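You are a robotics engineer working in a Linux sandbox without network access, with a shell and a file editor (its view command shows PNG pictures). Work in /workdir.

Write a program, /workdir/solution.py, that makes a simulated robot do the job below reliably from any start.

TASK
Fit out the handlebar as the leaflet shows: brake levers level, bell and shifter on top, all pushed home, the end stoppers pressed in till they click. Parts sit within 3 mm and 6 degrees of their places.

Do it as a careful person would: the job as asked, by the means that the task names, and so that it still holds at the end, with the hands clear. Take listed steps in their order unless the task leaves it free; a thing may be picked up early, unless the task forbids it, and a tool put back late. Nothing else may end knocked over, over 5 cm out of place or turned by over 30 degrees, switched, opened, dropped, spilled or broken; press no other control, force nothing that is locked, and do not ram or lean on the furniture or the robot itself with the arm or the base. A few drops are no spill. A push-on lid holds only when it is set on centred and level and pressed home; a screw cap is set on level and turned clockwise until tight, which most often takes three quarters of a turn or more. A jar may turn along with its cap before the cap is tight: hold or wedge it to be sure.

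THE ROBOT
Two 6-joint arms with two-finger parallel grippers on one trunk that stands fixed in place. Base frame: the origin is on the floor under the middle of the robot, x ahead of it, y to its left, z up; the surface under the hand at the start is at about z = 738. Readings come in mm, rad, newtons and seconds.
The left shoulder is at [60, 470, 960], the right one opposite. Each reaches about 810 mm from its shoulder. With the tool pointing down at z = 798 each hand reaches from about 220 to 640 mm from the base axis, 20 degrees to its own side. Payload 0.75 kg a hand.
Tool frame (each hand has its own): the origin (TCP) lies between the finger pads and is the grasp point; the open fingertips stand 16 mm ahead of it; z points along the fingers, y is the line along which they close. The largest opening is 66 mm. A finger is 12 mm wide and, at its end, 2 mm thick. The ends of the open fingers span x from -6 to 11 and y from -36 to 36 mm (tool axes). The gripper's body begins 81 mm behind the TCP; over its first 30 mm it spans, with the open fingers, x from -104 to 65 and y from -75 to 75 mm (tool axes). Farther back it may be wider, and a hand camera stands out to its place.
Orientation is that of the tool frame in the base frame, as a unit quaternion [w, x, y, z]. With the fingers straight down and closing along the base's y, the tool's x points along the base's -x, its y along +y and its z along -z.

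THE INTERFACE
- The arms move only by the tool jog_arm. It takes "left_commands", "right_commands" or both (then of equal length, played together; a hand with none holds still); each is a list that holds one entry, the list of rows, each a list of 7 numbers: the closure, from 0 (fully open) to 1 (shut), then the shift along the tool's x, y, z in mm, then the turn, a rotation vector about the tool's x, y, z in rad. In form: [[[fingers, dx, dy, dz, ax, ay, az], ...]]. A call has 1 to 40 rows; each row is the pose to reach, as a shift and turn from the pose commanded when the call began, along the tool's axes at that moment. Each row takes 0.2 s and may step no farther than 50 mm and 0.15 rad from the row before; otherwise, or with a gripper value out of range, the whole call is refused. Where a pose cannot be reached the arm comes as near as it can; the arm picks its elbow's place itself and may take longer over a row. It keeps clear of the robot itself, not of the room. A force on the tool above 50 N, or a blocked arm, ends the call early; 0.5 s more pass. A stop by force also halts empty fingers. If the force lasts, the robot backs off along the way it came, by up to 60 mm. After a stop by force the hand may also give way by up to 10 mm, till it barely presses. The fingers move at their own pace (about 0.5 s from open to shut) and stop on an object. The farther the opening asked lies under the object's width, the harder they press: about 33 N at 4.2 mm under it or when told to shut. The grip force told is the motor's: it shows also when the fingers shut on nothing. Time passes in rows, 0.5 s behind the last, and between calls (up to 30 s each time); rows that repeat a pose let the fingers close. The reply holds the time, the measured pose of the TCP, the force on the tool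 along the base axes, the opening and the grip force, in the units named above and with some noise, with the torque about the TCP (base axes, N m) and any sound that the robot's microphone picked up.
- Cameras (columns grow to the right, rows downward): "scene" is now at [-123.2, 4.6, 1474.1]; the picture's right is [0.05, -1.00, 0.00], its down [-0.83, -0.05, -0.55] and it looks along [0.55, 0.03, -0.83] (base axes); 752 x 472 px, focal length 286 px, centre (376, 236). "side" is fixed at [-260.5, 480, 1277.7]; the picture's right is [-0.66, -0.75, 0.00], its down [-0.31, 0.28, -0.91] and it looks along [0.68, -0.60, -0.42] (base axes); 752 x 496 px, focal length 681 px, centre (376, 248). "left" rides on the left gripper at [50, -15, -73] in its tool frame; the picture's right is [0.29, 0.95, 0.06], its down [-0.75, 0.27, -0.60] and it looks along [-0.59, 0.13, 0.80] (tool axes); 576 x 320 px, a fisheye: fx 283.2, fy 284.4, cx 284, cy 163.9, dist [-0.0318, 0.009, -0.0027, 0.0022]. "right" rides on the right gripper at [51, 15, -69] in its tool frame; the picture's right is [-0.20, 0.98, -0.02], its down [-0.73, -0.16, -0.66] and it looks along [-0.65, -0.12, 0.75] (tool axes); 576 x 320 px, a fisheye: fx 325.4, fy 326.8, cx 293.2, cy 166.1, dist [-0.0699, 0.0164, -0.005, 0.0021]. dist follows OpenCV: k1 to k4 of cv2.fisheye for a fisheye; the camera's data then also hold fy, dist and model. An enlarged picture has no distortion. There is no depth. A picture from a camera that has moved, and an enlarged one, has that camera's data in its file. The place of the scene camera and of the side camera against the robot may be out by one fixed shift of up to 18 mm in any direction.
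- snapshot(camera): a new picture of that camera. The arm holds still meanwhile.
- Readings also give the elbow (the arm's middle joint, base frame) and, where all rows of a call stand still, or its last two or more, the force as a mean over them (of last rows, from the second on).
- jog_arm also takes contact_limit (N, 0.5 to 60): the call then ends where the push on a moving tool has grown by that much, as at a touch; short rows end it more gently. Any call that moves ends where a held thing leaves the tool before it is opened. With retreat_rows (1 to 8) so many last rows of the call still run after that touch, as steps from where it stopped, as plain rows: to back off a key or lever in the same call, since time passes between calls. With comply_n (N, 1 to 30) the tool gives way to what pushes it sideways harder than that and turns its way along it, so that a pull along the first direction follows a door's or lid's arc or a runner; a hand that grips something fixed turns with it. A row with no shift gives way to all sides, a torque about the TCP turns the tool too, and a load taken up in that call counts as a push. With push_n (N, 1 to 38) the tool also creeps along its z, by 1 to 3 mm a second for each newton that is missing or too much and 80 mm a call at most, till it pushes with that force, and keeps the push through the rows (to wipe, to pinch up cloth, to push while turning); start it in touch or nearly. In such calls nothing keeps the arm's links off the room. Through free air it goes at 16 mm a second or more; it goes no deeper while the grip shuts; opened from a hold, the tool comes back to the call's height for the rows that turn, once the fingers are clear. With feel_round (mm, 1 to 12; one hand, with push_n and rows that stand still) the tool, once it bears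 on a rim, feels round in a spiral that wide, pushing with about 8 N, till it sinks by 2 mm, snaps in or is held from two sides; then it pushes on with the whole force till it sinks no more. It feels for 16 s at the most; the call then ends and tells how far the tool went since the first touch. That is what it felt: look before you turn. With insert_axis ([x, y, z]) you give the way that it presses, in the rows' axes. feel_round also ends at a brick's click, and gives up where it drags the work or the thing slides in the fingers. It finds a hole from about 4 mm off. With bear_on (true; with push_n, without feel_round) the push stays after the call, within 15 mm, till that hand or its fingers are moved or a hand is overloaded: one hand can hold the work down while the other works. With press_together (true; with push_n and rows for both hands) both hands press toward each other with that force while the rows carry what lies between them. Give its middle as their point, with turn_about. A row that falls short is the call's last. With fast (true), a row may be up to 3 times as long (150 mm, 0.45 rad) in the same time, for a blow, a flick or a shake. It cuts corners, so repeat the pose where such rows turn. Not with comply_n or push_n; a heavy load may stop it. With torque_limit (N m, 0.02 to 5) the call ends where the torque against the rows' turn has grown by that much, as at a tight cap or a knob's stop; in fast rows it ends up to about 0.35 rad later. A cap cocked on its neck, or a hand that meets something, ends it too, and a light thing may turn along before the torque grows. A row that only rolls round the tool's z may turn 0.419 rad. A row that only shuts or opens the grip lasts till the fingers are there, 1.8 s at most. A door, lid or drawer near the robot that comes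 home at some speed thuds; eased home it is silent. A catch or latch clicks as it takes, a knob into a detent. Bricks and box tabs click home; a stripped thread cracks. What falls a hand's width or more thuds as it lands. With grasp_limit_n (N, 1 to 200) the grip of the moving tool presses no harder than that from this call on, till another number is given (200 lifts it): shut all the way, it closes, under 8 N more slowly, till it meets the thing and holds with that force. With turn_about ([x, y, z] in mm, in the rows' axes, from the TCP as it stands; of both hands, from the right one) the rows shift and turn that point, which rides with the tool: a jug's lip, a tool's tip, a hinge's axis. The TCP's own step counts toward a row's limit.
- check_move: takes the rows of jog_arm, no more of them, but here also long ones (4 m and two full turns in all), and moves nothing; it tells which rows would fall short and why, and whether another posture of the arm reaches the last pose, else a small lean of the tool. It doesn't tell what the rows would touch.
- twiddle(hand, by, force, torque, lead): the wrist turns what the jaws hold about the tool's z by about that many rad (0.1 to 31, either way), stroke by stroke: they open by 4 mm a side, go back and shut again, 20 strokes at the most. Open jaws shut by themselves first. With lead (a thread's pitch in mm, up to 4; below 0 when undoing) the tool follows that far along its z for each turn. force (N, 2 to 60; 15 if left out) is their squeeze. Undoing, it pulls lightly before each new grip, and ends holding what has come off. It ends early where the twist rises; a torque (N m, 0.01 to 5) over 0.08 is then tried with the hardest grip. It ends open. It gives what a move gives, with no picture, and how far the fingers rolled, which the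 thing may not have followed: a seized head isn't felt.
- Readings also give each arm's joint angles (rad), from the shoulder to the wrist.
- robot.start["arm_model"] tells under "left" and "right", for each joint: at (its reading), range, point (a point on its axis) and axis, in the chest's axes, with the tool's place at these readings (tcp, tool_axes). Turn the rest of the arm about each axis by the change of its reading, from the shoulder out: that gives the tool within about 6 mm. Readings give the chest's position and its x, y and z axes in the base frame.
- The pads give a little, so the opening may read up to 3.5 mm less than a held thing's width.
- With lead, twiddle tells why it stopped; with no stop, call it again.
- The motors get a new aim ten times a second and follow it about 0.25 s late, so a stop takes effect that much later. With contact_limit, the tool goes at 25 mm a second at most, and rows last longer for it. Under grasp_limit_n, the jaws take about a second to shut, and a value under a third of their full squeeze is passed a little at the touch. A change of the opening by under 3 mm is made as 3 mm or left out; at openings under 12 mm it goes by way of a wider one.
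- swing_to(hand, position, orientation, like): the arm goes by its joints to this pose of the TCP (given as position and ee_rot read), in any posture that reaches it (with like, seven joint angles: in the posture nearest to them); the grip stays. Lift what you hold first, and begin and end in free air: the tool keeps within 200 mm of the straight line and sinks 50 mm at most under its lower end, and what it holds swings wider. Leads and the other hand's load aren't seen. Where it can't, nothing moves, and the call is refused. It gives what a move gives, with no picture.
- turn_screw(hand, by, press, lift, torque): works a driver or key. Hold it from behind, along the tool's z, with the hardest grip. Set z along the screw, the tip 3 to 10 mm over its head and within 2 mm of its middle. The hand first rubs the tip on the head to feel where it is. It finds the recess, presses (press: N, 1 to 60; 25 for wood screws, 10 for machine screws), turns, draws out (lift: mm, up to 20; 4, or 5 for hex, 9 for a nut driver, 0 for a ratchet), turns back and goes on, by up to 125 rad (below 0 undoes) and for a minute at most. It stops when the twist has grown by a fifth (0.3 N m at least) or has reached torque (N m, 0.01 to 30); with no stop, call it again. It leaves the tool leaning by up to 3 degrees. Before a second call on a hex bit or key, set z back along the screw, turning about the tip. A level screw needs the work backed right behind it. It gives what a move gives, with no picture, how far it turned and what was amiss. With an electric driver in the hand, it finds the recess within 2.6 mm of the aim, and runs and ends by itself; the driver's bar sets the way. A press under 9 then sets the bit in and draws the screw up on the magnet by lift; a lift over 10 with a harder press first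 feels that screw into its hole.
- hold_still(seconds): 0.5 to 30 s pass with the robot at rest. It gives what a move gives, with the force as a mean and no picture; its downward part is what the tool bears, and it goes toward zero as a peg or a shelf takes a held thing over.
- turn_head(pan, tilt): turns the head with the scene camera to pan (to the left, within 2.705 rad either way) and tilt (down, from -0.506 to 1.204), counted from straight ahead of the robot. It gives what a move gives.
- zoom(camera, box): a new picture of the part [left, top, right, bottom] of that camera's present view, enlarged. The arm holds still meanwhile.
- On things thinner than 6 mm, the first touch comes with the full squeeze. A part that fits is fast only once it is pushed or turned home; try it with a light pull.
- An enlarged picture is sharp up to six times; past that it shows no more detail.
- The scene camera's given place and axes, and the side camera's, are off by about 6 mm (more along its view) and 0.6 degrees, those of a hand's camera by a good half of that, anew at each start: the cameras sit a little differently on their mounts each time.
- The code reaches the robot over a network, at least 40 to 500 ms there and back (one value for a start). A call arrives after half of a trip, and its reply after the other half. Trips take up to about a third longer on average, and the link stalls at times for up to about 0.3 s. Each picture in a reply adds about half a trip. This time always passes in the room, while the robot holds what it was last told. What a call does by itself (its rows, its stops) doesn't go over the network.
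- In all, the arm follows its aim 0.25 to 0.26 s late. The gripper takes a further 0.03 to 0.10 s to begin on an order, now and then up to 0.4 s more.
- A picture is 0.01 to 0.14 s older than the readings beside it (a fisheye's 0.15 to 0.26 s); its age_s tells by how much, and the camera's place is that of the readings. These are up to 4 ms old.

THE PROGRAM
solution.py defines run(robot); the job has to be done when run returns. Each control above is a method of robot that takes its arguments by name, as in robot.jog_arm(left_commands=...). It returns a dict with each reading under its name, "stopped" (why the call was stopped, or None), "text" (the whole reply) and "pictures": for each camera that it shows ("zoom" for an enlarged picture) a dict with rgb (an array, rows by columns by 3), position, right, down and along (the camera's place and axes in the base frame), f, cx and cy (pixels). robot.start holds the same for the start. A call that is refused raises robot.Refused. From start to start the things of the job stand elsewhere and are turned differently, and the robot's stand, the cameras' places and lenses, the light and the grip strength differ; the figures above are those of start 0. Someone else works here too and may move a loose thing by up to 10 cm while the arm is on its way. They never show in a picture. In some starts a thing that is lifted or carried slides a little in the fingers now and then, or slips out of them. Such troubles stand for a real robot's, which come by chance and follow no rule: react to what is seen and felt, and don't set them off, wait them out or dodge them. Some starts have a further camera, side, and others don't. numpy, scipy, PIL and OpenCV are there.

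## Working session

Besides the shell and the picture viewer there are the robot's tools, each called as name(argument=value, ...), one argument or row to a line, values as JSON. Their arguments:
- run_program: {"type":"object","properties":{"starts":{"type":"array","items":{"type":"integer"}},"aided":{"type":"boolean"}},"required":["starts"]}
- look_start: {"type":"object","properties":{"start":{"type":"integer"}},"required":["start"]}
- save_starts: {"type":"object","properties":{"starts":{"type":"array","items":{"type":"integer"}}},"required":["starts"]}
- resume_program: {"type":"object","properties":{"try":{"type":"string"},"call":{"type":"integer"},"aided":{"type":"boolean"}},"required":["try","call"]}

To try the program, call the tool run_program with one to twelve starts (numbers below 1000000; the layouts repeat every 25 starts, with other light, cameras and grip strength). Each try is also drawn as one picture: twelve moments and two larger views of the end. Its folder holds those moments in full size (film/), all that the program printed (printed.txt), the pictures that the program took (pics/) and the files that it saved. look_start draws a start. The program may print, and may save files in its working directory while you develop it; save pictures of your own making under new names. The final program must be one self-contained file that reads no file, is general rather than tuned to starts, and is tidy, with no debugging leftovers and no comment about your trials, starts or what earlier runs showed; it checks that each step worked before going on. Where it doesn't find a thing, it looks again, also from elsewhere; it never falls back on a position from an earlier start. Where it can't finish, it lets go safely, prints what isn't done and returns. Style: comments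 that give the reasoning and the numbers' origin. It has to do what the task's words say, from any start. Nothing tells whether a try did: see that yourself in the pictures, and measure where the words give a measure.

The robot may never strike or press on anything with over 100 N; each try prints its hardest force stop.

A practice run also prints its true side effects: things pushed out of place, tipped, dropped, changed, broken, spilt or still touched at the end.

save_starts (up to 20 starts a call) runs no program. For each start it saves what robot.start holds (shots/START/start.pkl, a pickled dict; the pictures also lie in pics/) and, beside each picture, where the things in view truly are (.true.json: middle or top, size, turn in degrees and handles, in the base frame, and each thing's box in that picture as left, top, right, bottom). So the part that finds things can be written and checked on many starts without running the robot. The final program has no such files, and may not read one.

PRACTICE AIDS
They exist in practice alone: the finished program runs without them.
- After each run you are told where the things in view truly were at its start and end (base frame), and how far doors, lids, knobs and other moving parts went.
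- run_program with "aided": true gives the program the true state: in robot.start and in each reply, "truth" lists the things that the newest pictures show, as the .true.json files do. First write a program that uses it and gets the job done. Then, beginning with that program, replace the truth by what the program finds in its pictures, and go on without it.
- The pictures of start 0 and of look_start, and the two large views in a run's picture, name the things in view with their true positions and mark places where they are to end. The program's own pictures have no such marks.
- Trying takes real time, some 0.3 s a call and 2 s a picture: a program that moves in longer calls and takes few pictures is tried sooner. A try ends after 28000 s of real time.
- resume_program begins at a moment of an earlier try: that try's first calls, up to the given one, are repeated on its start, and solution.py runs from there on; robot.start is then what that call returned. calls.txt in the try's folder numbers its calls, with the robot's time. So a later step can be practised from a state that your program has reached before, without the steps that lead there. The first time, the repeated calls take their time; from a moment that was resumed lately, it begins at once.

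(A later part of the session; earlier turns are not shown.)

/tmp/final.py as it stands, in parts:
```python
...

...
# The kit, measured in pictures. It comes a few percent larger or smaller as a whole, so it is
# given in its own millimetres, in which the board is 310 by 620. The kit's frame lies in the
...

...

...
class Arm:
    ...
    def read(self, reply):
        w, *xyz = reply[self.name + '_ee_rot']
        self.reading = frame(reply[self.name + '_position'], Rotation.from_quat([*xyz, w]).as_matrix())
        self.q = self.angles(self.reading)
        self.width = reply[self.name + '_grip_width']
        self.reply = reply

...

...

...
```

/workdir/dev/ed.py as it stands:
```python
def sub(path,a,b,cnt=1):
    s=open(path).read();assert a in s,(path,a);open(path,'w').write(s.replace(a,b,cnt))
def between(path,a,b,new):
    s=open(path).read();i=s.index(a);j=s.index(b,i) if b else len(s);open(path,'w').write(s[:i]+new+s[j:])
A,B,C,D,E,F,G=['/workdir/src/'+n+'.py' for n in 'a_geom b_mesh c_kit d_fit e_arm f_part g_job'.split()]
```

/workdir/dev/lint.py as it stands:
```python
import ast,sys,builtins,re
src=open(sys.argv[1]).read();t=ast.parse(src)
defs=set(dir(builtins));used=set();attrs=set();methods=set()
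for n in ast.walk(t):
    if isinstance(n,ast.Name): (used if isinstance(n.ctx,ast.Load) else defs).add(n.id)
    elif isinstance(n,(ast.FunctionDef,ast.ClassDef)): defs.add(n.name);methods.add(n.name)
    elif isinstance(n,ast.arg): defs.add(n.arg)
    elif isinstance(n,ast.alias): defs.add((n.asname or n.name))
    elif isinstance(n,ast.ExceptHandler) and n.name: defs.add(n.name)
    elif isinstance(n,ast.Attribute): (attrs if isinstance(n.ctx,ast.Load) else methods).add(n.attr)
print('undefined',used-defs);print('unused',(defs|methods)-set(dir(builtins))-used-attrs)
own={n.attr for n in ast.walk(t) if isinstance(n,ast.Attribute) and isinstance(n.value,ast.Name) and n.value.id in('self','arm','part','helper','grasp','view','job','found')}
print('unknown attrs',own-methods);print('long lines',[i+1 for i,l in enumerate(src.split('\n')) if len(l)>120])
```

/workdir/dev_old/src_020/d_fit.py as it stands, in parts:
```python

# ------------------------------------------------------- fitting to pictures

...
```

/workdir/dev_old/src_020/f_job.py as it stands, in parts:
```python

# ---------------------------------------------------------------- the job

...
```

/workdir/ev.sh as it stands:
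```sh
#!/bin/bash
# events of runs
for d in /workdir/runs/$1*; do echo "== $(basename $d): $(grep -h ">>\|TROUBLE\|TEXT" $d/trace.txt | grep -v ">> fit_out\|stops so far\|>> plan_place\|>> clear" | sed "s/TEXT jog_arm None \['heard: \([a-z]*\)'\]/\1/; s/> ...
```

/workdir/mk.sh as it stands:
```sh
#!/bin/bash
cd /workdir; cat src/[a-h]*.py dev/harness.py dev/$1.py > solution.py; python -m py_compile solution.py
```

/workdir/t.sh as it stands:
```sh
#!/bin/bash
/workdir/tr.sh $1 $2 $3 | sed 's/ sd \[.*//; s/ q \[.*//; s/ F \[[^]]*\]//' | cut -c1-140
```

```bash
cd /workdir && python - <<'EOF'
import re
exec(open('dev/ed.py').read())
# uniform two blank lines between the pieces
for p in (A,B,C,D,E,F,G):
    s=open(p).read().strip('\n')+'\n'
    open(p,'w').write(('' if p==A else '\n\n')+s)
sub(C,"# The kit, measured in pictures.","# --------------------------------------------------------------------- kit\n# The kit, measured in pictures.")
sub(G,"# ---------------------------------------------------------------- the job","# ----------------------------------------------------------------- the job")
sub(D,"# ------------------------------------------------------- fitting","# ----------------------------------------------------- fitting")
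EOF
cat src/[a-h]*.py > /tmp/final.py && python dev/lint.py /tmp/final.py; grep -n "^# ---" /tmp/final.py; wc /tmp/final.py; ./mk.sh t5
```

```text
undefined set()
unused {'__init__', '_'}
unknown attrs {'append'}
long lines []
29:# ---------------------------------------------------------------- geometry
75:# ------------------------------------------------------------------ shapes
190:# --------------------------------------------------------------------- kit
285:# ----------------------------------------------------- fitting to pictures
498:# -------------------------------------------------------------------- arms
837:# ------------------------------------------------------------------- parts
1001:# ----------------------------------------------------------------- the job
 1623 10616 82434 /tmp/final.py
```

run_program(
  starts=[51,55,56,58,59,61,62,63,64,66,67,93],
)

```text
start 51: the program ran to its end; ended at 1023 s after 439 calls; force stops 0; side effects: none; picture: runs/044_start51/film.png
truly, at the start (base frame, mm): grip collar middle [292.0, 135.0, 784.0], turned 6.0 degrees; handlebar grip middle [282.0, 236.0, 784.0], turned -174.0 degrees; grip collar middle [315.0, -96.0, 784.0], turned 6.0 degrees; handlebar grip middle [325.0, -198.0, 784.0], turned -174.0 degrees; brake lever middle [391.0, 225.0, 789.0], turned 10.0 degrees; bicycle bell middle [367.0, 115.0, 791.0], turned 1.0 degrees; bar end stopper middle [299.0, 63.0, 784.0], turned 6.0 degrees; brake lever middle [430.0, -165.0, 789.0], turned 1.0 degrees; thumb shifter middle [370.0, -20.0, 786.0], turned 11.0 degrees; bar end stopper middle [308.0, -24.0, 784.0], turned 6.0 degrees; handlebar stand middle [491.0, 38.0, 833.0], turned -84.0 degrees; handlebar board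 middle [419.0, 31.0, 763.0], turned -84.0 degrees; rusty bearing middle [633.0, 258.0, 771.0], turned 96.0 degrees
truly, at the end (base frame, mm): grip collar middle [501.0, 159.0, 880.0], turned 5.0 degrees; handlebar grip middle [496.0, 216.0, 880.0], turned -175.0 degrees; grip collar middle [523.0, -81.0, 880.0], turned 5.0 degrees; handlebar grip middle [528.0, -138.0, 880.0], turned -175.0 degrees; brake lever middle [528.0, 168.0, 880.0], turned 5.0 degrees; bicycle bell middle [498.0, 147.0, 892.0], turned 5.0 degrees; bar end stopper middle [491.0, 265.0, 881.0], turned 5.0 degrees; brake lever middle [551.0, -84.0, 880.0], turned 5.0 degrees; thumb shifter middle [511.0, -69.0, 887.0], turned 5.0 degrees; bar end stopper middle [533.0, -187.0, 881.0], turned 5.0 degrees; yellow cycling jersey middle [567.0, -461.0, 783.0], its own corners (two of the hem, then the upper outer ends) [[598.0, -518.0, 749.0], [546.0, -472.0, 749.0], [568.0, -354.0, 749.0], [604.0, -433.0, 749.0]], the middle of its top edge [587.0, -443.0, 825.0], 17% lying open; rusty bearing middle [633.0, 258.0, 771.0], turned 96.0 degrees
The handlebar is fitted out.

start 55: the program ran to its end; ended at 1044 s after 424 calls; force stops 0; side effects: none; picture: runs/044_start55/film.png
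truly, at the start (base frame, mm): grip collar middle [322.0, 70.0, 781.0], turned 1.0 degrees; handlebar grip middle [320.0, 168.0, 781.0], turned -179.0 degrees; grip collar middle [327.0, -154.0, 781.0], turned 1.0 degrees; handlebar grip middle [330.0, -252.0, 781.0], turned -179.0 degrees; brake lever middle [425.0, 149.0, 786.0], turned 6.0 degrees; bicycle bell middle [389.0, 25.0, 788.0], turned 1.0 degrees; bar end stopper middle [324.0, 1.0, 781.0], turned 1.0 degrees; brake lever middle [433.0, -228.0, 786.0], turned -3.0 degrees; thumb shifter middle [392.0, -126.0, 783.0], turned 1.0 degrees; bar end stopper middle [326.0, -84.0, 781.0], turned 1.0 degrees; handlebar stand middle [507.0, -37.0, 828.0], turned -89.0 degrees; handlebar board middle [437.0, -39.0, 761.0], turned -89.0 degrees; rusty bearing middle [667.0, 171.0, 770.0], turned 91.0 degrees
truly, at the end (base frame, mm): grip collar middle [525.0, 79.0, 874.0], turned 0.0 degrees; handlebar grip middle [525.0, 134.0, 874.0], turned -180.0 degrees; grip collar middle [527.0, -154.0, 874.0], turned 0.0 degrees; handlebar grip middle [527.0, -210.0, 874.0], turned -180.0 degrees; brake lever middle [552.0, 85.0, 874.0], turned 0.0 degrees; bicycle bell middle [521.0, 66.0, 885.0], turned 0.0 degrees; bar end stopper middle [525.0, 181.0, 874.0], turned 0.0 degrees; brake lever middle [553.0, -160.0, 873.0], turned 0.0 degrees; thumb shifter middle [516.0, -142.0, 880.0], turned 0.0 degrees; bar end stopper middle [528.0, -257.0, 874.0], turned 0.0 degrees; yellow cycling jersey middle [547.0, -540.0, 781.0], its own corners (two of the hem, then the upper outer ends) [[574.0, -600.0, 747.0], [525.0, -551.0, 747.0], [556.0, -434.0, 747.0], [586.0, -515.0, 747.0]], the middle of its top edge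 [569.0, -524.0, 823.0], 17% lying open
The handlebar is fitted out.

start 56: the program ran to its end; ended at 827 s after 406 calls; force stops 0; side effects: none; picture: runs/044_start56/film.png
truly, at the start (base frame, mm): grip collar middle [266.0, 168.0, 773.0], turned 9.0 degrees; handlebar grip middle [250.0, 270.0, 773.0], turned -171.0 degrees; grip collar middle [303.0, -67.0, 773.0], turned 9.0 degrees; handlebar grip middle [319.0, -169.0, 773.0], turned -171.0 degrees; brake lever middle [360.0, 253.0, 776.0], turned 5.0 degrees; bicycle bell middle [341.0, 108.0, 779.0], turned 8.0 degrees; bar end stopper middle [277.0, 95.0, 773.0], turned 9.0 degrees; brake lever middle [424.0, -130.0, 777.0], turned 5.0 degrees; thumb shifter middle [357.0, -8.0, 775.0], turned 9.0 degrees; bar end stopper middle [291.0, 6.0, 773.0], turned 9.0 degrees; handlebar stand middle [475.0, 81.0, 822.0], turned -81.0 degrees; handlebar board middle [402.0, 69.0, 751.0], turned -81.0 degrees; rusty bearing middle [602.0, 308.0, 759.0], turned 99.0 degrees; handlebar leaflet middle [717.0, 3.0, 876.0], turned -74.0 degrees; scrap tray middle [632.0, 418.0, 748.0], turned -80.0 degrees
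truly, at the end (base frame, mm): grip collar middle [475.0, 205.0, 870.0], turned 9.0 degrees; handlebar grip middle [466.0, 263.0, 870.0], turned -171.0 degrees; grip collar middle [514.0, -38.0, 870.0], turned 9.0 degrees; handlebar grip middle [523.0, -96.0, 870.0], turned -171.0 degrees; brake lever middle [502.0, 215.0, 871.0], turned 9.0 degrees; bicycle bell middle [473.0, 192.0, 882.0], turned 9.0 degrees; bar end stopper middle [458.0, 312.0, 871.0], turned 9.0 degrees; brake lever middle [542.0, -40.0, 871.0], turned 9.0 degrees; thumb shifter middle [501.0, -27.0, 877.0], turned 9.0 degrees; bar end stopper middle [531.0, -145.0, 871.0], turned 9.0 degrees; yellow cycling jersey middle [577.0, -413.0, 770.0], its own corners (two of the hem, then the upper outer ends) [[611.0, -469.0, 737.0], [557.0, -426.0, 737.0], [572.0, -307.0, 737.0], [613.0, -383.0, 736.0]], the middle of its top edge [596.0, -394.0, 812.0], 17% lying open; rusty bearing middle [602.0, 308.0, 759.0], turned 99.0 degrees; scrap tray middle [632.0, 418.0, 748.0], turned -80.0 degrees; folded yellow jersey middle [529.0, -678.0, 767.0], turned -80.0 degrees
The handlebar is fitted out.

start 58: the program ran to its end; ended at 858 s after 435 calls; force stops 0; side effects: none; picture: runs/044_start58/film.png
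truly, at the start (base frame, mm): grip collar middle [335.0, 123.0, 768.0], turned -6.0 degrees; handlebar grip middle [345.0, 223.0, 768.0], turned 174.0 degrees; grip collar middle [312.0, -105.0, 768.0], turned -6.0 degrees; handlebar grip middle [302.0, -204.0, 768.0], turned 174.0 degrees; brake lever middle [448.0, 190.0, 773.0], turned -2.0 degrees; bicycle bell middle [397.0, 69.0, 775.0], turned -6.0 degrees; bar end stopper middle [328.0, 52.0, 768.0], turned -6.0 degrees; brake lever middle [410.0, -193.0, 773.0], turned -10.0 degrees; thumb shifter middle [377.0, -63.0, 770.0], turned -6.0 degrees; bar end stopper middle [319.0, -34.0, 768.0], turned -6.0 degrees; handlebar stand middle [508.0, -10.0, 816.0], turned -96.0 degrees; handlebar board middle [437.0, -2.0, 748.0], turned -96.0 degrees
truly, at the end (base frame, mm): grip collar middle [542.0, 106.0, 863.0], turned -6.0 degrees; handlebar grip middle [548.0, 162.0, 863.0], turned 174.0 degrees; grip collar middle [517.0, -130.0, 863.0], turned -6.0 degrees; handlebar grip middle [511.0, -186.0, 863.0], turned 174.0 degrees; brake lever middle [570.0, 109.0, 862.0], turned -6.0 degrees; bicycle bell middle [537.0, 94.0, 874.0], turned -6.0 degrees; bar end stopper middle [553.0, 210.0, 863.0], turned -6.0 degrees; brake lever middle [543.0, -139.0, 863.0], turned -6.0 degrees; thumb shifter middle [507.0, -117.0, 869.0], turned -6.0 degrees; bar end stopper middle [505.0, -234.0, 863.0], turned -6.0 degrees; yellow cycling jersey middle [485.0, -513.0, 767.0], its own corners (two of the hem, then the upper outer ends) [[504.0, -576.0, 734.0], [462.0, -521.0, 734.0], [506.0, -409.0, 734.0], [526.0, -493.0, 733.0]], the middle of its top edge [508.0, -500.0, 809.0], 17% lying open
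The handlebar is fitted out.

start 59: the program ran to its end; ended at 1860 s after 764 calls; force stops 0; side effects: none; picture: runs/044_start59/film.png
truly, at the start (base frame, mm): grip collar middle [327.0, 131.0, 784.0], turned 4.0 degrees; handlebar grip middle [320.0, 234.0, 784.0], turned -176.0 degrees; grip collar middle [343.0, -105.0, 784.0], turned 4.0 degrees; handlebar grip middle [350.0, -209.0, 784.0], turned -176.0 degrees; brake lever middle [431.0, 219.0, 788.0], turned 8.0 degrees; bicycle bell middle [400.0, 86.0, 790.0], turned 4.0 degrees; bar end stopper middle [332.0, 57.0, 784.0], turned 4.0 degrees; brake lever middle [458.0, -178.0, 788.0], turned 0.0 degrees; thumb shifter middle [402.0, -52.0, 785.0], turned 4.0 degrees; bar end stopper middle [338.0, -32.0, 784.0], turned 4.0 degrees; handlebar stand middle [527.0, 26.0, 833.0], turned -86.0 degrees; handlebar board middle [453.0, 21.0, 762.0], turned -86.0 degrees
truly, at the end (base frame, mm): grip collar middle [538.0, 151.0, 881.0], turned 3.0 degrees; handlebar grip middle [535.0, 209.0, 881.0], turned -177.0 degrees; grip collar middle [552.0, -95.0, 881.0], turned 3.0 degrees; handlebar grip middle [555.0, -154.0, 881.0], turned -177.0 degrees; brake lever middle [566.0, 158.0, 881.0], turned 3.0 degrees; bicycle bell middle [535.0, 138.0, 893.0], turned 3.0 degrees; bar end stopper middle [532.0, 258.0, 882.0], turned 3.0 degrees; brake lever middle [580.0, -100.0, 882.0], turned 3.0 degrees; thumb shifter middle [540.0, -83.0, 888.0], turned 3.0 degrees; bar end stopper middle [558.0, -203.0, 882.0], turned 3.0 degrees; yellow cycling jersey middle [586.0, -475.0, 781.0], its own corners (two of the hem, then the upper outer ends) [[615.0, -533.0, 748.0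], [565.0, -486.0, 748.0], [590.0, -369.0, 748.0], [624.0, -448.0, 747.0]], the middle of its top edge [607.0, -458.0, 823.0], 17% lying open
left lever, attempt 1: this grasp does not push it home
right lever, attempt 1: this grasp does not push it home
left bell, attempt 1: it slipped out
left bell, attempt 3: stopped in row 5 (left hand): the held thing left the tool; the commanded pose is now the measured one
The handlebar is fitted out.

start 61: the program ran to its end; ended at 880 s after 440 calls; force stops 0; side effects: none; picture: runs/044_start61/film.png
truly, at the start (base frame, mm): grip collar middle [324.0, 150.0, 776.0], turned -7.0 degrees; handlebar grip middle [343.0, 246.0, 776.0], turned 169.0 degrees; grip collar middle [283.0, -68.0, 776.0], turned -11.0 degrees; handlebar grip middle [265.0, -164.0, 776.0], turned 169.0 degrees; brake lever middle [433.0, 194.0, 777.0], turned -11.0 degrees; bicycle bell middle [380.0, 93.0, 782.0], turned -11.0 degrees; bar end stopper middle [311.0, 82.0, 776.0], turned -11.0 degrees; brake lever middle [370.0, -163.0, 780.0], turned -15.0 degrees; thumb shifter middle [349.0, -34.0, 778.0], turned -11.0 degrees; bar end stopper middle [296.0, -1.0, 776.0], turned -11.0 degrees; handlebar stand middle [481.0, 7.0, 823.0], turned -101.0 degrees; handlebar board middle [413.0, 20.0, 756.0], turned -101.0 degrees
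truly, at the end (base frame, mm): grip collar middle [521.0, 119.0, 868.0], turned -10.0 degrees; handlebar grip middle [531.0, 173.0, 868.0], turned 170.0 degrees; grip collar middle [479.0, -109.0, 868.0], turned -10.0 degrees; handlebar grip middle [469.0, -163.0, 868.0], turned 170.0 degrees; brake lever middle [548.0, 119.0, 867.0], turned -10.0 degrees; bicycle bell middle [515.0, 107.0, 879.0], turned -10.0 degrees; bar end stopper middle [539.0, 218.0, 868.0], turned -10.0 degrees; brake lever middle [504.0, -119.0, 868.0], turned -10.0 degrees; thumb shifter middle [471.0, -95.0, 874.0], turned -10.0 degrees; bar end stopper middle [461.0, -209.0, 868.0], turned -10.0 degrees; yellow cycling jersey middle [416.0, -493.0, 776.0], its own corners (two of the hem, then the upper outer ends) [[429.0, -557.0, 742.0], [392.0, -498.0, 742.0], [446.0, -391.0, 742.0], [459.0, -477.0, 742.0]], the middle of its top edge [440.0, -482.0, 818.0], 17% lying open; folded yellow jersey middle [281.0, -726.0, 772.0], turned -100.0 degrees; folded yellow jersey middle [290.0, -723.0, 751.0], turned -102.0 degrees
The handlebar is fitted out.

start 62: the program ran to its end; ended at 904 s after 431 calls; force stops 0; side effects: none; picture: runs/044_start62/film.png
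truly, at the start (base frame, mm): grip collar middle [251.0, 170.0, 772.0], turned 8.0 degrees; handlebar grip middle [236.0, 271.0, 772.0], turned -172.0 degrees; grip collar middle [284.0, -63.0, 772.0], turned 8.0 degrees; handlebar grip middle [298.0, -165.0, 772.0], turned -172.0 degrees; brake lever middle [348.0, 264.0, 777.0], turned 12.0 degrees; bicycle bell middle [319.0, 154.0, 779.0], turned -7.0 degrees; bar end stopper middle [261.0, 97.0, 772.0], turned 8.0 degrees; brake lever middle [403.0, -127.0, 777.0], turned 4.0 degrees; thumb shifter middle [339.0, -6.0, 774.0], turned 8.0 degrees; bar end stopper middle [274.0, 9.0, 772.0], turned 8.0 degrees; handlebar stand middle [456.0, 80.0, 821.0], turned -82.0 degrees; rusty bearing middle [587.0, 306.0, 759.0], turned 98.0 degrees; handlebar board middle [384.0, 70.0, 751.0], turned -82.0 degrees; scrap tray middle [587.0, 412.0, 749.0], turned -82.0 degrees
truly, at the end (base frame, mm): grip collar middle [458.0, 204.0, 869.0], turned 9.0 degrees; handlebar grip middle [449.0, 261.0, 869.0], turned -171.0 degrees; grip collar middle [496.0, -37.0, 869.0], turned 9.0 degrees; handlebar grip middle [505.0, -94.0, 869.0], turned -171.0 degrees; brake lever middle [484.0, 214.0, 869.0], turned 9.0 degrees; bicycle bell middle [456.0, 191.0, 881.0], turned 9.0 degrees; bar end stopper middle [442.0, 309.0, 869.0], turned 9.0 degrees; brake lever middle [524.0, -39.0, 869.0], turned 9.0 degrees; thumb shifter middle [483.0, -26.0, 876.0], turned 9.0 degrees; bar end stopper middle [512.0, -143.0, 869.0], turned 9.0 degrees; yellow cycling jersey middle [552.0, -415.0, 770.0], its own corners (two of the hem, then the upper outer ends) [[585.0, -471.0, 737.0], [531.0, -428.0, 737.0], [548.0, -309.0, 737.0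], [588.0, -385.0, 736.0]], the middle of its top edge [571.0, -396.0, 812.0], 17% lying open; scrap tray middle [587.0, 412.0, 749.0], turned -82.0 degrees; rusty bearing middle [587.0, 306.0, 759.0], turned 98.0 degrees; folded yellow jersey middle [500.0, -679.0, 766.0], turned -81.0 degrees; folded yellow jersey middle [508.0, -673.0, 746.0], turned -83.0 degrees
The handlebar is fitted out.

start 63: the program ran to its end; ended at 921 s after 476 calls; force stops 0; side effects: none; picture: runs/044_start63/film.png
truly, at the start (base frame, mm): grip collar middle [300.0, 193.0, 781.0], turned 0.0 degrees; handlebar grip middle [300.0, 292.0, 781.0], turned -180.0 degrees; grip collar middle [300.0, -32.0, 781.0], turned 0.0 degrees; handlebar grip middle [300.0, -130.0, 781.0], turned -180.0 degrees; brake lever middle [404.0, 270.0, 785.0], turned 4.0 degrees; bicycle bell middle [356.0, 122.0, 787.0], turned 11.0 degrees; bar end stopper middle [300.0, 124.0, 781.0], turned 0.0 degrees; brake lever middle [405.0, -108.0, 785.0], turned -4.0 degrees; thumb shifter middle [367.0, -11.0, 782.0], turned 10.0 degrees; bar end stopper middle [300.0, 38.0, 781.0], turned 0.0 degrees; handlebar stand middle [483.0, 81.0, 828.0], turned -90.0 degrees; handlebar board middle [413.0, 81.0, 760.0], turned -90.0 degrees
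truly, at the end (base frame, mm): grip collar middle [504.0, 198.0, 873.0], turned 0.0 degrees; handlebar grip middle [504.0, 254.0, 873.0], turned -180.0 degrees; grip collar middle [504.0, -36.0, 873.0], turned 0.0 degrees; handlebar grip middle [504.0, -91.0, 873.0], turned -180.0 degrees; brake lever middle [530.0, 204.0, 873.0], turned 0.0 degrees; bicycle bell middle [500.0, 186.0, 885.0], turned 0.0 degrees; bar end stopper middle [503.0, 301.0, 874.0], turned 0.0 degrees; brake lever middle [530.0, -41.0, 873.0], turned 0.0 degrees; thumb shifter middle [493.0, -23.0, 880.0], turned 0.0 degrees; bar end stopper middle [504.0, -138.0, 874.0], turned 0.0 degrees; yellow cycling jersey middle [512.0, -423.0, 780.0], its own corners (two of the hem, then the upper outer ends) [[537.0, -482.0, 747.0], [490.0, -432.0, 747.0], [523.0, -317.0, 747.0], [551.0, -398.0, 746.0]], the middle of its top edge [534.0, -407.0, 822.0], 17% lying open; folded yellow jersey middle [423.0, -677.0, 776.0], turned -89.0 degrees; folded yellow jersey middle [432.0, -672.0, 756.0], turned -91.0 degrees; scrap tray middle [648.0, 389.0, 758.0], turned -102.0 degrees; rusty bearing middle [647.0, 286.0, 769.0], turned 90.0 degrees; handlebar stand middle [485.0, 81.0, 828.0], turned -90.0 degrees
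The handlebar is fitted out.

start 64: the program ran to its end; ended at 907 s after 478 calls; force stops 0; side effects: none; picture: runs/044_start64/film.png
truly, at the start (base frame, mm): grip collar middle [354.0, 131.0, 766.0], turned 1.0 degrees; handlebar grip middle [351.0, 229.0, 766.0], turned -179.0 degrees; grip collar middle [359.0, -93.0, 766.0], turned 1.0 degrees; handlebar grip middle [362.0, -192.0, 766.0], turned -179.0 degrees; brake lever middle [456.0, 210.0, 771.0], turned 6.0 degrees; bicycle bell middle [422.0, 63.0, 773.0], turned -11.0 degrees; bar end stopper middle [356.0, 61.0, 766.0], turned 1.0 degrees; brake lever middle [465.0, -167.0, 771.0], turned -3.0 degrees; thumb shifter middle [413.0, -22.0, 768.0], turned -4.0 degrees; bar end stopper middle [358.0, -24.0, 766.0], turned 2.0 degrees; handlebar stand middle [539.0, 23.0, 813.0], turned -89.0 degrees; handlebar board middle [469.0, 21.0, 746.0], turned -89.0 degrees; rusty bearing middle [698.0, 232.0, 755.0], turned 91.0 degrees
truly, at the end (base frame, mm): grip collar middle [556.0, 141.0, 859.0], turned 2.0 degrees; handlebar grip middle [554.0, 196.0, 859.0], turned -178.0 degrees; grip collar middle [565.0, -92.0, 859.0], turned 2.0 degrees; handlebar grip middle [567.0, -147.0, 859.0], turned -178.0 degrees; brake lever middle [582.0, 147.0, 858.0], turned 2.0 degrees; bicycle bell middle [553.0, 128.0, 870.0], turned 2.0 degrees; bar end stopper middle [552.0, 243.0, 859.0], turned 2.0 degrees; brake lever middle [591.0, -97.0, 859.0], turned 2.0 degrees; thumb shifter middle [554.0, -80.0, 865.0], turned 2.0 degrees; bar end stopper middle [568.0, -194.0, 859.0], turned 2.0 degrees; yellow cycling jersey middle [580.0, -480.0, 766.0], its own corners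 (two of the hem, then the upper outer ends) [[607.0, -539.0, 732.0], [558.0, -490.0, 732.0], [588.0, -374.0, 732.0], [619.0, -454.0, 732.0]], the middle of its top edge [601.0, -463.0, 808.0], 17% lying open
The handlebar is fitted out.

start 66: the program ran to its end; ended at 966 s after 481 calls; force stops 0; side effects: none; picture: runs/044_start66/film.png
truly, at the start (base frame, mm): grip collar middle [335.0, 135.0, 770.0], turned -4.0 degrees; handlebar grip middle [342.0, 233.0, 770.0], turned 176.0 degrees; grip collar middle [318.0, -91.0, 770.0], turned -4.0 degrees; handlebar grip middle [311.0, -190.0, 770.0], turned 176.0 degrees; brake lever middle [446.0, 204.0, 774.0], turned 0.0 degrees; bicycle bell middle [398.0, 83.0, 776.0], turned -4.0 degrees; bar end stopper middle [330.0, 65.0, 770.0], turned -4.0 degrees; brake lever middle [417.0, -176.0, 774.0], turned -9.0 degrees; thumb shifter middle [381.0, -48.0, 772.0], turned -4.0 degrees; bar end stopper middle [323.0, -21.0, 770.0], turned -4.0 degrees; handlebar stand middle [510.0, 8.0, 817.0], turned -94.0 degrees; handlebar board middle [439.0, 13.0, 749.0], turned -94.0 degrees; rusty bearing middle [689.0, 200.0, 758.0], turned 86.0 degrees
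truly, at the end (base frame, mm): grip collar middle [542.0, 125.0, 863.0], turned -4.0 degrees; handlebar grip middle [546.0, 180.0, 863.0], turned 176.0 degrees; grip collar middle [525.0, -110.0, 863.0], turned -4.0 degrees; handlebar grip middle [521.0, -165.0, 863.0], turned 176.0 degrees; brake lever middle [569.0, 128.0, 863.0], turned -4.0 degrees; bicycle bell middle [538.0, 113.0, 874.0], turned -4.0 degrees; bar end stopper middle [550.0, 227.0, 864.0], turned -4.0 degrees; brake lever middle [551.0, -118.0, 863.0], turned -4.0 degrees; thumb shifter middle [515.0, -97.0, 870.0], turned -4.0 degrees; bar end stopper middle [518.0, -213.0, 864.0], turned -4.0 degrees; yellow cycling jersey middle [500.0, -496.0, 769.0], its own corners (two of the hem, then the upper outer ends) [[521.0, -558.0, 736.0], [477.0, -504.0, 736.0], [519.0, -392.0, 736.0], [541.0, -475.0, 735.0]], the middle of its top edge [523.0, -482.0, 811.0], 17% lying open
The handlebar is fitted out.

start 67: the program ran to its end; ended at 910 s after 453 calls; force stops 0; side effects: none; picture: runs/044_start67/film.png
truly, at the start (base frame, mm): grip collar middle [298.0, 160.0, 779.0], turned 8.0 degrees; handlebar grip middle [285.0, 256.0, 779.0], turned -172.0 degrees; grip collar middle [329.0, -61.0, 779.0], turned 8.0 degrees; handlebar grip middle [343.0, -157.0, 779.0], turned -172.0 degrees; brake lever middle [390.0, 249.0, 784.0], turned 12.0 degrees; bicycle bell middle [370.0, 123.0, 786.0], turned 8.0 degrees; bar end stopper middle [308.0, 91.0, 779.0], turned 8.0 degrees; brake lever middle [442.0, -121.0, 784.0], turned 4.0 degrees; thumb shifter middle [381.0, -7.0, 781.0], turned 8.0 degrees; bar end stopper middle [320.0, 8.0, 779.0], turned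 8.0 degrees; handlebar stand middle [493.0, 75.0, 826.0], turned -82.0 degrees; handlebar board middle [424.0, 65.0, 759.0], turned -82.0 degrees; rusty bearing middle [628.0, 301.0, 768.0], turned 98.0 degrees
truly, at the end (base frame, mm): grip collar middle [497.0, 191.0, 871.0], turned 9.0 degrees; handlebar grip middle [489.0, 245.0, 871.0], turned -171.0 degrees; grip collar middle [531.0, -38.0, 871.0], turned 9.0 degrees; handlebar grip middle [539.0, -92.0, 871.0], turned -171.0 degrees; brake lever middle [522.0, 200.0, 871.0], turned 9.0 degrees; bicycle bell middle [495.0, 178.0, 882.0], turned 9.0 degrees; bar end stopper middle [482.0, 291.0, 871.0], turned 9.0 degrees; brake lever middle [558.0, -39.0, 871.0], turned 9.0 degrees; thumb shifter middle [519.0, -27.0, 877.0], turned 9.0 degrees; bar end stopper middle [546.0, -138.0, 871.0], turned 9.0 degrees; yellow cycling jersey middle [591.0, -420.0, 779.0], its own corners (two of the hem, then the upper outer ends) [[624.0, -476.0, 746.0], [571.0, -433.0, 746.0], [588.0, -314.0, 746.0], [627.0, -391.0, 745.0]], the middle of its top edge [611.0, -402.0, 821.0], 17% lying open; rusty bearing middle [628.0, 301.0, 768.0], turned 98.0 degrees; folded yellow jersey middle [538.0, -684.0, 775.0], turned -81.0 degrees; scrap tray middle [667.0, 411.0, 757.0], turned -84.0 degrees
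The handlebar is fitted out.

start 93: the program ran to its end; ended at 965 s after 485 calls; force stops 0; side effects: none; picture: runs/044_start93/film.png
truly, at the start (base frame, mm): grip collar middle [337.0, 216.0, 778.0], turned 12.0 degrees; handlebar grip middle [315.0, 314.0, 778.0], turned -168.0 degrees; grip collar middle [385.0, -6.0, 778.0], turned 12.0 degrees; handlebar grip middle [406.0, -104.0, 778.0], turned -168.0 degrees; brake lever middle [423.0, 315.0, 783.0], turned 17.0 degrees; bicycle bell middle [412.0, 184.0, 785.0], turned 12.0 degrees; bar end stopper middle [352.0, 147.0, 778.0], turned 12.0 degrees; brake lever middle [513.0, -52.0, 780.0], turned -5.0 degrees; thumb shifter middle [448.0, 34.0, 780.0], turned -1.0 degrees; bar end stopper middle [370.0, 63.0, 778.0], turned 12.0 degrees; handlebar board middle [472.0, 129.0, 757.0], turned -78.0 degrees; handlebar stand middle [542.0, 144.0, 826.0], turned -78.0 degrees
truly, at the end (base frame, mm): grip collar middle [537.0, 264.0, 872.0], turned 12.0 degrees; handlebar grip middle [525.0, 319.0, 872.0], turned -168.0 degrees; grip collar middle [587.0, 33.0, 872.0], turned 12.0 degrees; handlebar grip middle [599.0, -22.0, 872.0], turned -168.0 degrees; brake lever middle [562.0, 275.0, 872.0], turned 12.0 degrees; bicycle bell middle [536.0, 251.0, 883.0], turned 12.0 degrees; bar end stopper middle [515.0, 365.0, 872.0], turned 12.0 degrees; brake lever middle [614.0, 33.0, 872.0], turned 12.0 degrees; thumb shifter middle [574.0, 42.0, 879.0], turned 12.0 degrees; bar end stopper middle [609.0, -69.0, 872.0], turned 12.0 degrees; handlebar stand middle [543.0, 144.0, 826.0], turned -78.0 degrees; rusty bearing middle [658.0, 379.0, 766.0], turned 102.0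 degrees; yellow cycling jersey middle [675.0, -342.0, 777.0], its own corners (two of the hem, then the upper outer ends) [[712.0, -395.0, 744.0], [656.0, -356.0, 744.0], [664.0, -236.0, 744.0], [709.0, -310.0, 743.0]], the middle of its top edge [693.0, -322.0, 819.0], 17% lying open; handlebar board middle [474.0, 129.0, 757.0], turned -78.0 degrees
right lever, attempt 1: it is not where it should be
right collar, attempt 1: it is not home
right grip, attempt 1: it is not home
The handlebar is fitted out.
```

```bash
cd /workdir && ls && ls src && wc -l src/*.py && ./ev.sh 044 200 | tail -120
```

```text
__pycache__
cs.py
dev
dev_old
ev.sh
jl.py
mk.sh
mont.py
ov.py
pics
pr.sh
runs
s.sh
shots
solution.py
src
start0
t.sh
tr.sh
v
a_geom.py
b_mesh.py
c_kit.py
d_fit.py
e_arm.py
f_part.py
g_job.py
   72 src/a_geom.py
  115 src/b_mesh.py
   95 src/c_kit.py
  213 src/d_fit.py
  339 src/e_arm.py
  164 src/f_part.py
  625 src/g_job.py
 1623 total
== 044_start51: 0 calibrate;22 l.lever;62 snap;73 r.lever;108 snap;120 l.bell;152 snap;161 r.shifter;185 wiggle r.shifter;200 snap;210 l.collar;242 r.collar;273 l.grip;307 r.grip;324 wiggle r.grip;340 l.stopper;378 snap;389 r.stopper;426 snap;
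== 044_start55: 0 calibrate;22 l.lever;54 snap;65 r.lever;89 wiggle r.lever;106 snap;118 l.bell;155 snap;167 r.shifter;197 snap;206 l.collar;236 r.collar;267 l.grip;297 r.grip;327 l.stopper;362 snap;373 r.stopper;411 snap;
== 044_start56: 0 calibrate;22 l.lever;62 snap;74 r.lever;107 snap;118 l.bell;157 snap;167 r.shifter;204 snap;214 l.collar;244 r.collar;275 l.grip;303 r.grip;333 l.stopper;360 snap;368 r.stopper;395 snap;
== 044_start58: 0 calibrate;22 l.lever;56 snap;68 r.lever;104 snap;115 l.bell;137 wiggle l.bell;160 snap;172 r.shifter;210 snap;222 l.collar;253 r.collar;284 l.grip;312 r.grip;340 l.stopper;373 snap;384 r.stopper;422 snap;
== 044_start59: 0 calibrate;22 l.lever;63 TROUBLE mount this grasp does not push it home;65 set_down l.lever;76 find l.lever;76 inspect l.lever;80 l.lever;118 snap;128 r.lever;174 TROUBLE mount this grasp does not push it home;176 set_down r.lever;187 find r.lever;187 inspect r.lever;191 r.lever;228 snap;238 l.bell;274 snap;286 (l.hand): the held thing l.the tool; the commanded pose is now the measured one ['heard: pop', 'stopped in row 5 (l.hand): the held thing l.the tool; the commanded pose is now the measured one'];292 TROUBLE mount it slipped out;299 find l.bell;299 inspect l.bell;303 lay_r.l.bell;312 set_down l.bell;319 find l.bell;319 inspect l.bell;323 lay_r.l.bell;332 (l.hand): the held thing l.the tool; the commanded pose is now the measured one ['stopped in row 5 (l.hand): the held thing l.the tool; the commanded pose is now the measured one'];332 TROUBLE lay_r.stopped in row 5 (l.hand): the held thing l.the tool; the commanded pose is now the measured one;336 calibrate;358 find l.bell;358 inspect l.bell;362 lay_r.l.bell;371 set_down l.bell;378 find l.bell;378 inspect l.bell;386 inspect l.bell;390 inspect l.bell;394 lay_r.l.bell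;405 set_down l.bell;413 find l.bell;413 inspect l.bell;417 lay_r.l.bell;430 set_down l.bell;436 find l.bell;436 inspect l.bell;440 l.bell;474 snap;484 r.shifter;522 snap;534 l.collar;568 r.collar;588 wiggle r.collar;602 l.grip;631 r.grip;650 wiggle r.grip;666 l.stopper;702 snap;711 r.stopper;751 snap;
== 044_start61: 0 calibrate;22 l.lever;60 snap;72 r.lever;104 snap;115 l.bell;165 snap;177 r.shifter;216 snap;228 l.collar;248 wiggle l.collar;267 r.collar;299 l.grip;330 r.grip;359 l.stopper;383 wiggle l.stopper;393 snap;402 r.stopper;430 snap;
== 044_start62: 0 calibrate;22 l.lever;53 snap;64 r.lever;98 snap;109 l.bell;145 snap;155 r.shifter;174 wiggle r.shifter;195 snap;207 l.collar;224 wiggle l.collar;242 r.collar;274 l.grip;303 r.grip;334 l.stopper;372 snap;383 r.stopper;418 snap;
== 044_start63: 0 calibrate;22 l.lever;57 snap;69 r.lever;107 snap;119 l.bell;158 snap;168 r.shifter;191 wiggle r.shifter;194 wiggle r.shifter;212 snap;222 l.collar;238 wiggle l.collar;243 wiggle l.collar;259 r.collar;292 l.grip;321 r.grip;351 l.stopper;374 wiggle l.stopper;406 press_stopper l.l.stopper;416 snap;428 r.stopper;463 snap;
== 044_start64: 0 calibrate;22 l.lever;57 snap;69 r.lever;106 snap;118 l.bell;167 snap;179 r.shifter;218 snap;230 l.collar;262 r.collar;278 wiggle r.collar;296 l.grip;324 r.grip;353 l.stopper;402 press_stopper l.l.stopper;416 snap;428 r.stopper;465 snap;
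== 044_start66: 0 calibrate;22 l.lever;58 snap;70 r.lever;109 snap;120 l.bell;168 snap;180 r.shifter;215 snap;225 l.collar;243 wiggle l.collar;261 r.collar;293 l.grip;323 r.grip;353 l.stopper;403 press_stopper l.l.stopper;415 snap;427 r.stopper;468 snap;
== 044_start67: 0 calibrate;22 l.lever;58 snap;70 r.lever;107 snap;119 l.bell;158 snap;170 r.shifter;202 snap;211 l.collar;242 r.collar;272 l.grip;301 r.grip;329 l.stopper;367 snap;378 r.stopper;427 press_stopper r.r.stopper;439 snap;
== 044_start93: 0 calibrate;22 l.lever;59 snap;71 r.lever;73 TROUBLE mount it is not where it should be;77 find r.lever;77 inspect r.lever;81 r.lever;118 snap;130 l.bell;151 wiggle l.bell;172 snap;184 r.shifter;219 snap;229 l.collar;261 r.collar;291 TROUBLE mount it is not home;295 r.collar;310 l.grip;340 r.grip;368 TROUBLE mount it is not home;372 r.grip;386 l.stopper;426 snap;437 r.stopper;462 wiggle r.stopper;474 snap;
```

```bash
cd /workdir && ls runs | tail -15; cat s.sh; ./s.sh 044_start59 266 296 l
```

```text
043_start34
043_start35
043_start46
044_start51
044_start55
044_start56
044_start58
044_start59
044_start61
044_start62
044_start63
044_start64
044_start66
044_start67
044_start93
#!/bin/bash
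# short trace of one arm: s.sh run from to l|r
o=r; [ "$4" = r ] && o=l
/workdir/t.sh $1 $2 $3 | grep -v " $o bear\| $o move\| $o travel\|CHECKP" | sed 's/ chi .*//; s/ w 66.*//' | cut -c1-112 | awk '{k=$1 $2 $3} /fit/ && k==p {printf " /%s",$4; next} {p=k; printf "\n%s",$0}'; echo

266 l move at [97.8 116.9 147.9] err [-0 0.4 -0.2] [0.1 0.1 0.1] P [-1 -1 -0] w 42.2
267 fit stand 0.76 n198 [-0 0.1 0.1] [-0.1 -0.1 -0.1]
267 fit bell 0.62 n83 [0.3 -0 -0.3] [0.5 -0.3 0.3] /0.66
267 PART left bell [0.3 116.5 -0.3] axis [-0.3 0.5] roll 0.1
268 l bear [-0 -2 -0] at [98 113.3 148.4] err [0.1 -3.5 0.7] [-0.3 -0.1 -0.2] P [-1 -1 0] w 42.2
269 l bear [-0 -5 -0] at [98.1 112.4 147.7] err [0.2 -0.9 -0.1] [0.2 -0.2 -0.2] P [-2 -4 -0] w 42.2
271 l bear [-0 -8 -0] at [99.2 111.8 148] err [1.3 -0.6 0.2] [0.3 -0.2 -0.2] P [0 -9 -3] w 42.0
272 fit stand 0.76 n201 [0 -0.3 0.1] [-0 0 -0]
272 fit bell 0.62 n90 [-0 -0 -0.2] [0.7 0.7 -0.6] /0.64
272 PART left bell [-0.1 112.1 -0.2] axis [0.6 0.7] roll 3.3
274 TEXT jog_arm None ['heard: snap']
274 l bear [-0 -11 -0] at [99.7 111.2 148.4] err [1.8 -1 0.7] [0.3 -0.4 -0.3] P [0 -12 -4] w 41.8
275 l bear [-0 -5 -0] at [99.6 111.2 148.4] err [-0.1 0 -0] [0 0 0] P [-2 -4 3] w 41.8
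277 fit stand 0.73 n186 [-0.4 0.1 -0] [0 0 -0]
277 fit bell 0.63 n90 [-0.1 0.3 -0.2] [1.8 1 -0.1] /0.63
277 PART left bell [-0.1 111.5 -0.2] axis [0.3 1.8] roll 6.0
278 l bear [0 5 0] at [99.1 112.6 150.3] err [-0.8 1.4 1.9] [-0.2 0 0.1] P [-1 6 3] w 41.1
280 l bear [0 8 0] at [98.4 112.6 151.1] err [-1.5 0 2.6] [-0.3 -0 -0] P [0 9 2] w 40.6
282 l bear [0 11 0] at [97.7 112.7 151.7] err [-2.2 0.1 3.2] [-0.2 0.1 0.1] P [3 10 -0] w 40.1
284 l bear [0 14 0] at [95.6 112.6 155.5] err [-4.3 -0.2 7] [-0.3 0.1 -0.1] P [5 12 -1] w 37.9
286 TEXT jog_arm stopped in row 5 (left hand): the held thing left the tool; the commanded pose is now the measu
286 l bear [0 17 0] at [114.7 146 156.5] err [14.8 33.4 8] [1.9 -0.1 2.8] P [1 0 5] w 0.0
287 l bear [0 9 0] at [117.9 164.8 148.8] err [3.3 18.8 -7.7] [1.6 1 1.4] P [-2 3 7] w 0.0
289 l bear [0 0 0] at [115.4 166 140.3] err [-2.6 1.2 -8.5] [0.6 0.8 -0.1] P [-1 1 4] w 0.0
291 l move at [93.6 129.4 137] err [-3.9 1.8 -11.8] [1 1 -0.4] P [-1 1 7] w 0.0
292 l move at [94.5 124.4 136.9] err [-2.9 8.8 -11.9] [1.8 1.5 0.5] P [2 -4 5] w 0.0
292 TROUBLE mount it slipped out
292 >> clear left bell
293 l move at [70.9 127 156.6] err [-4 0.1 -20.6] [1.2 1.9 -0] P [-4 3 8] w 0.0
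294 l travel at [-33.6 259.5 186] err [-3.5 -0.5 -14.1] [1 1.9 -0.1] P [-1 2 3] w 0.0
```

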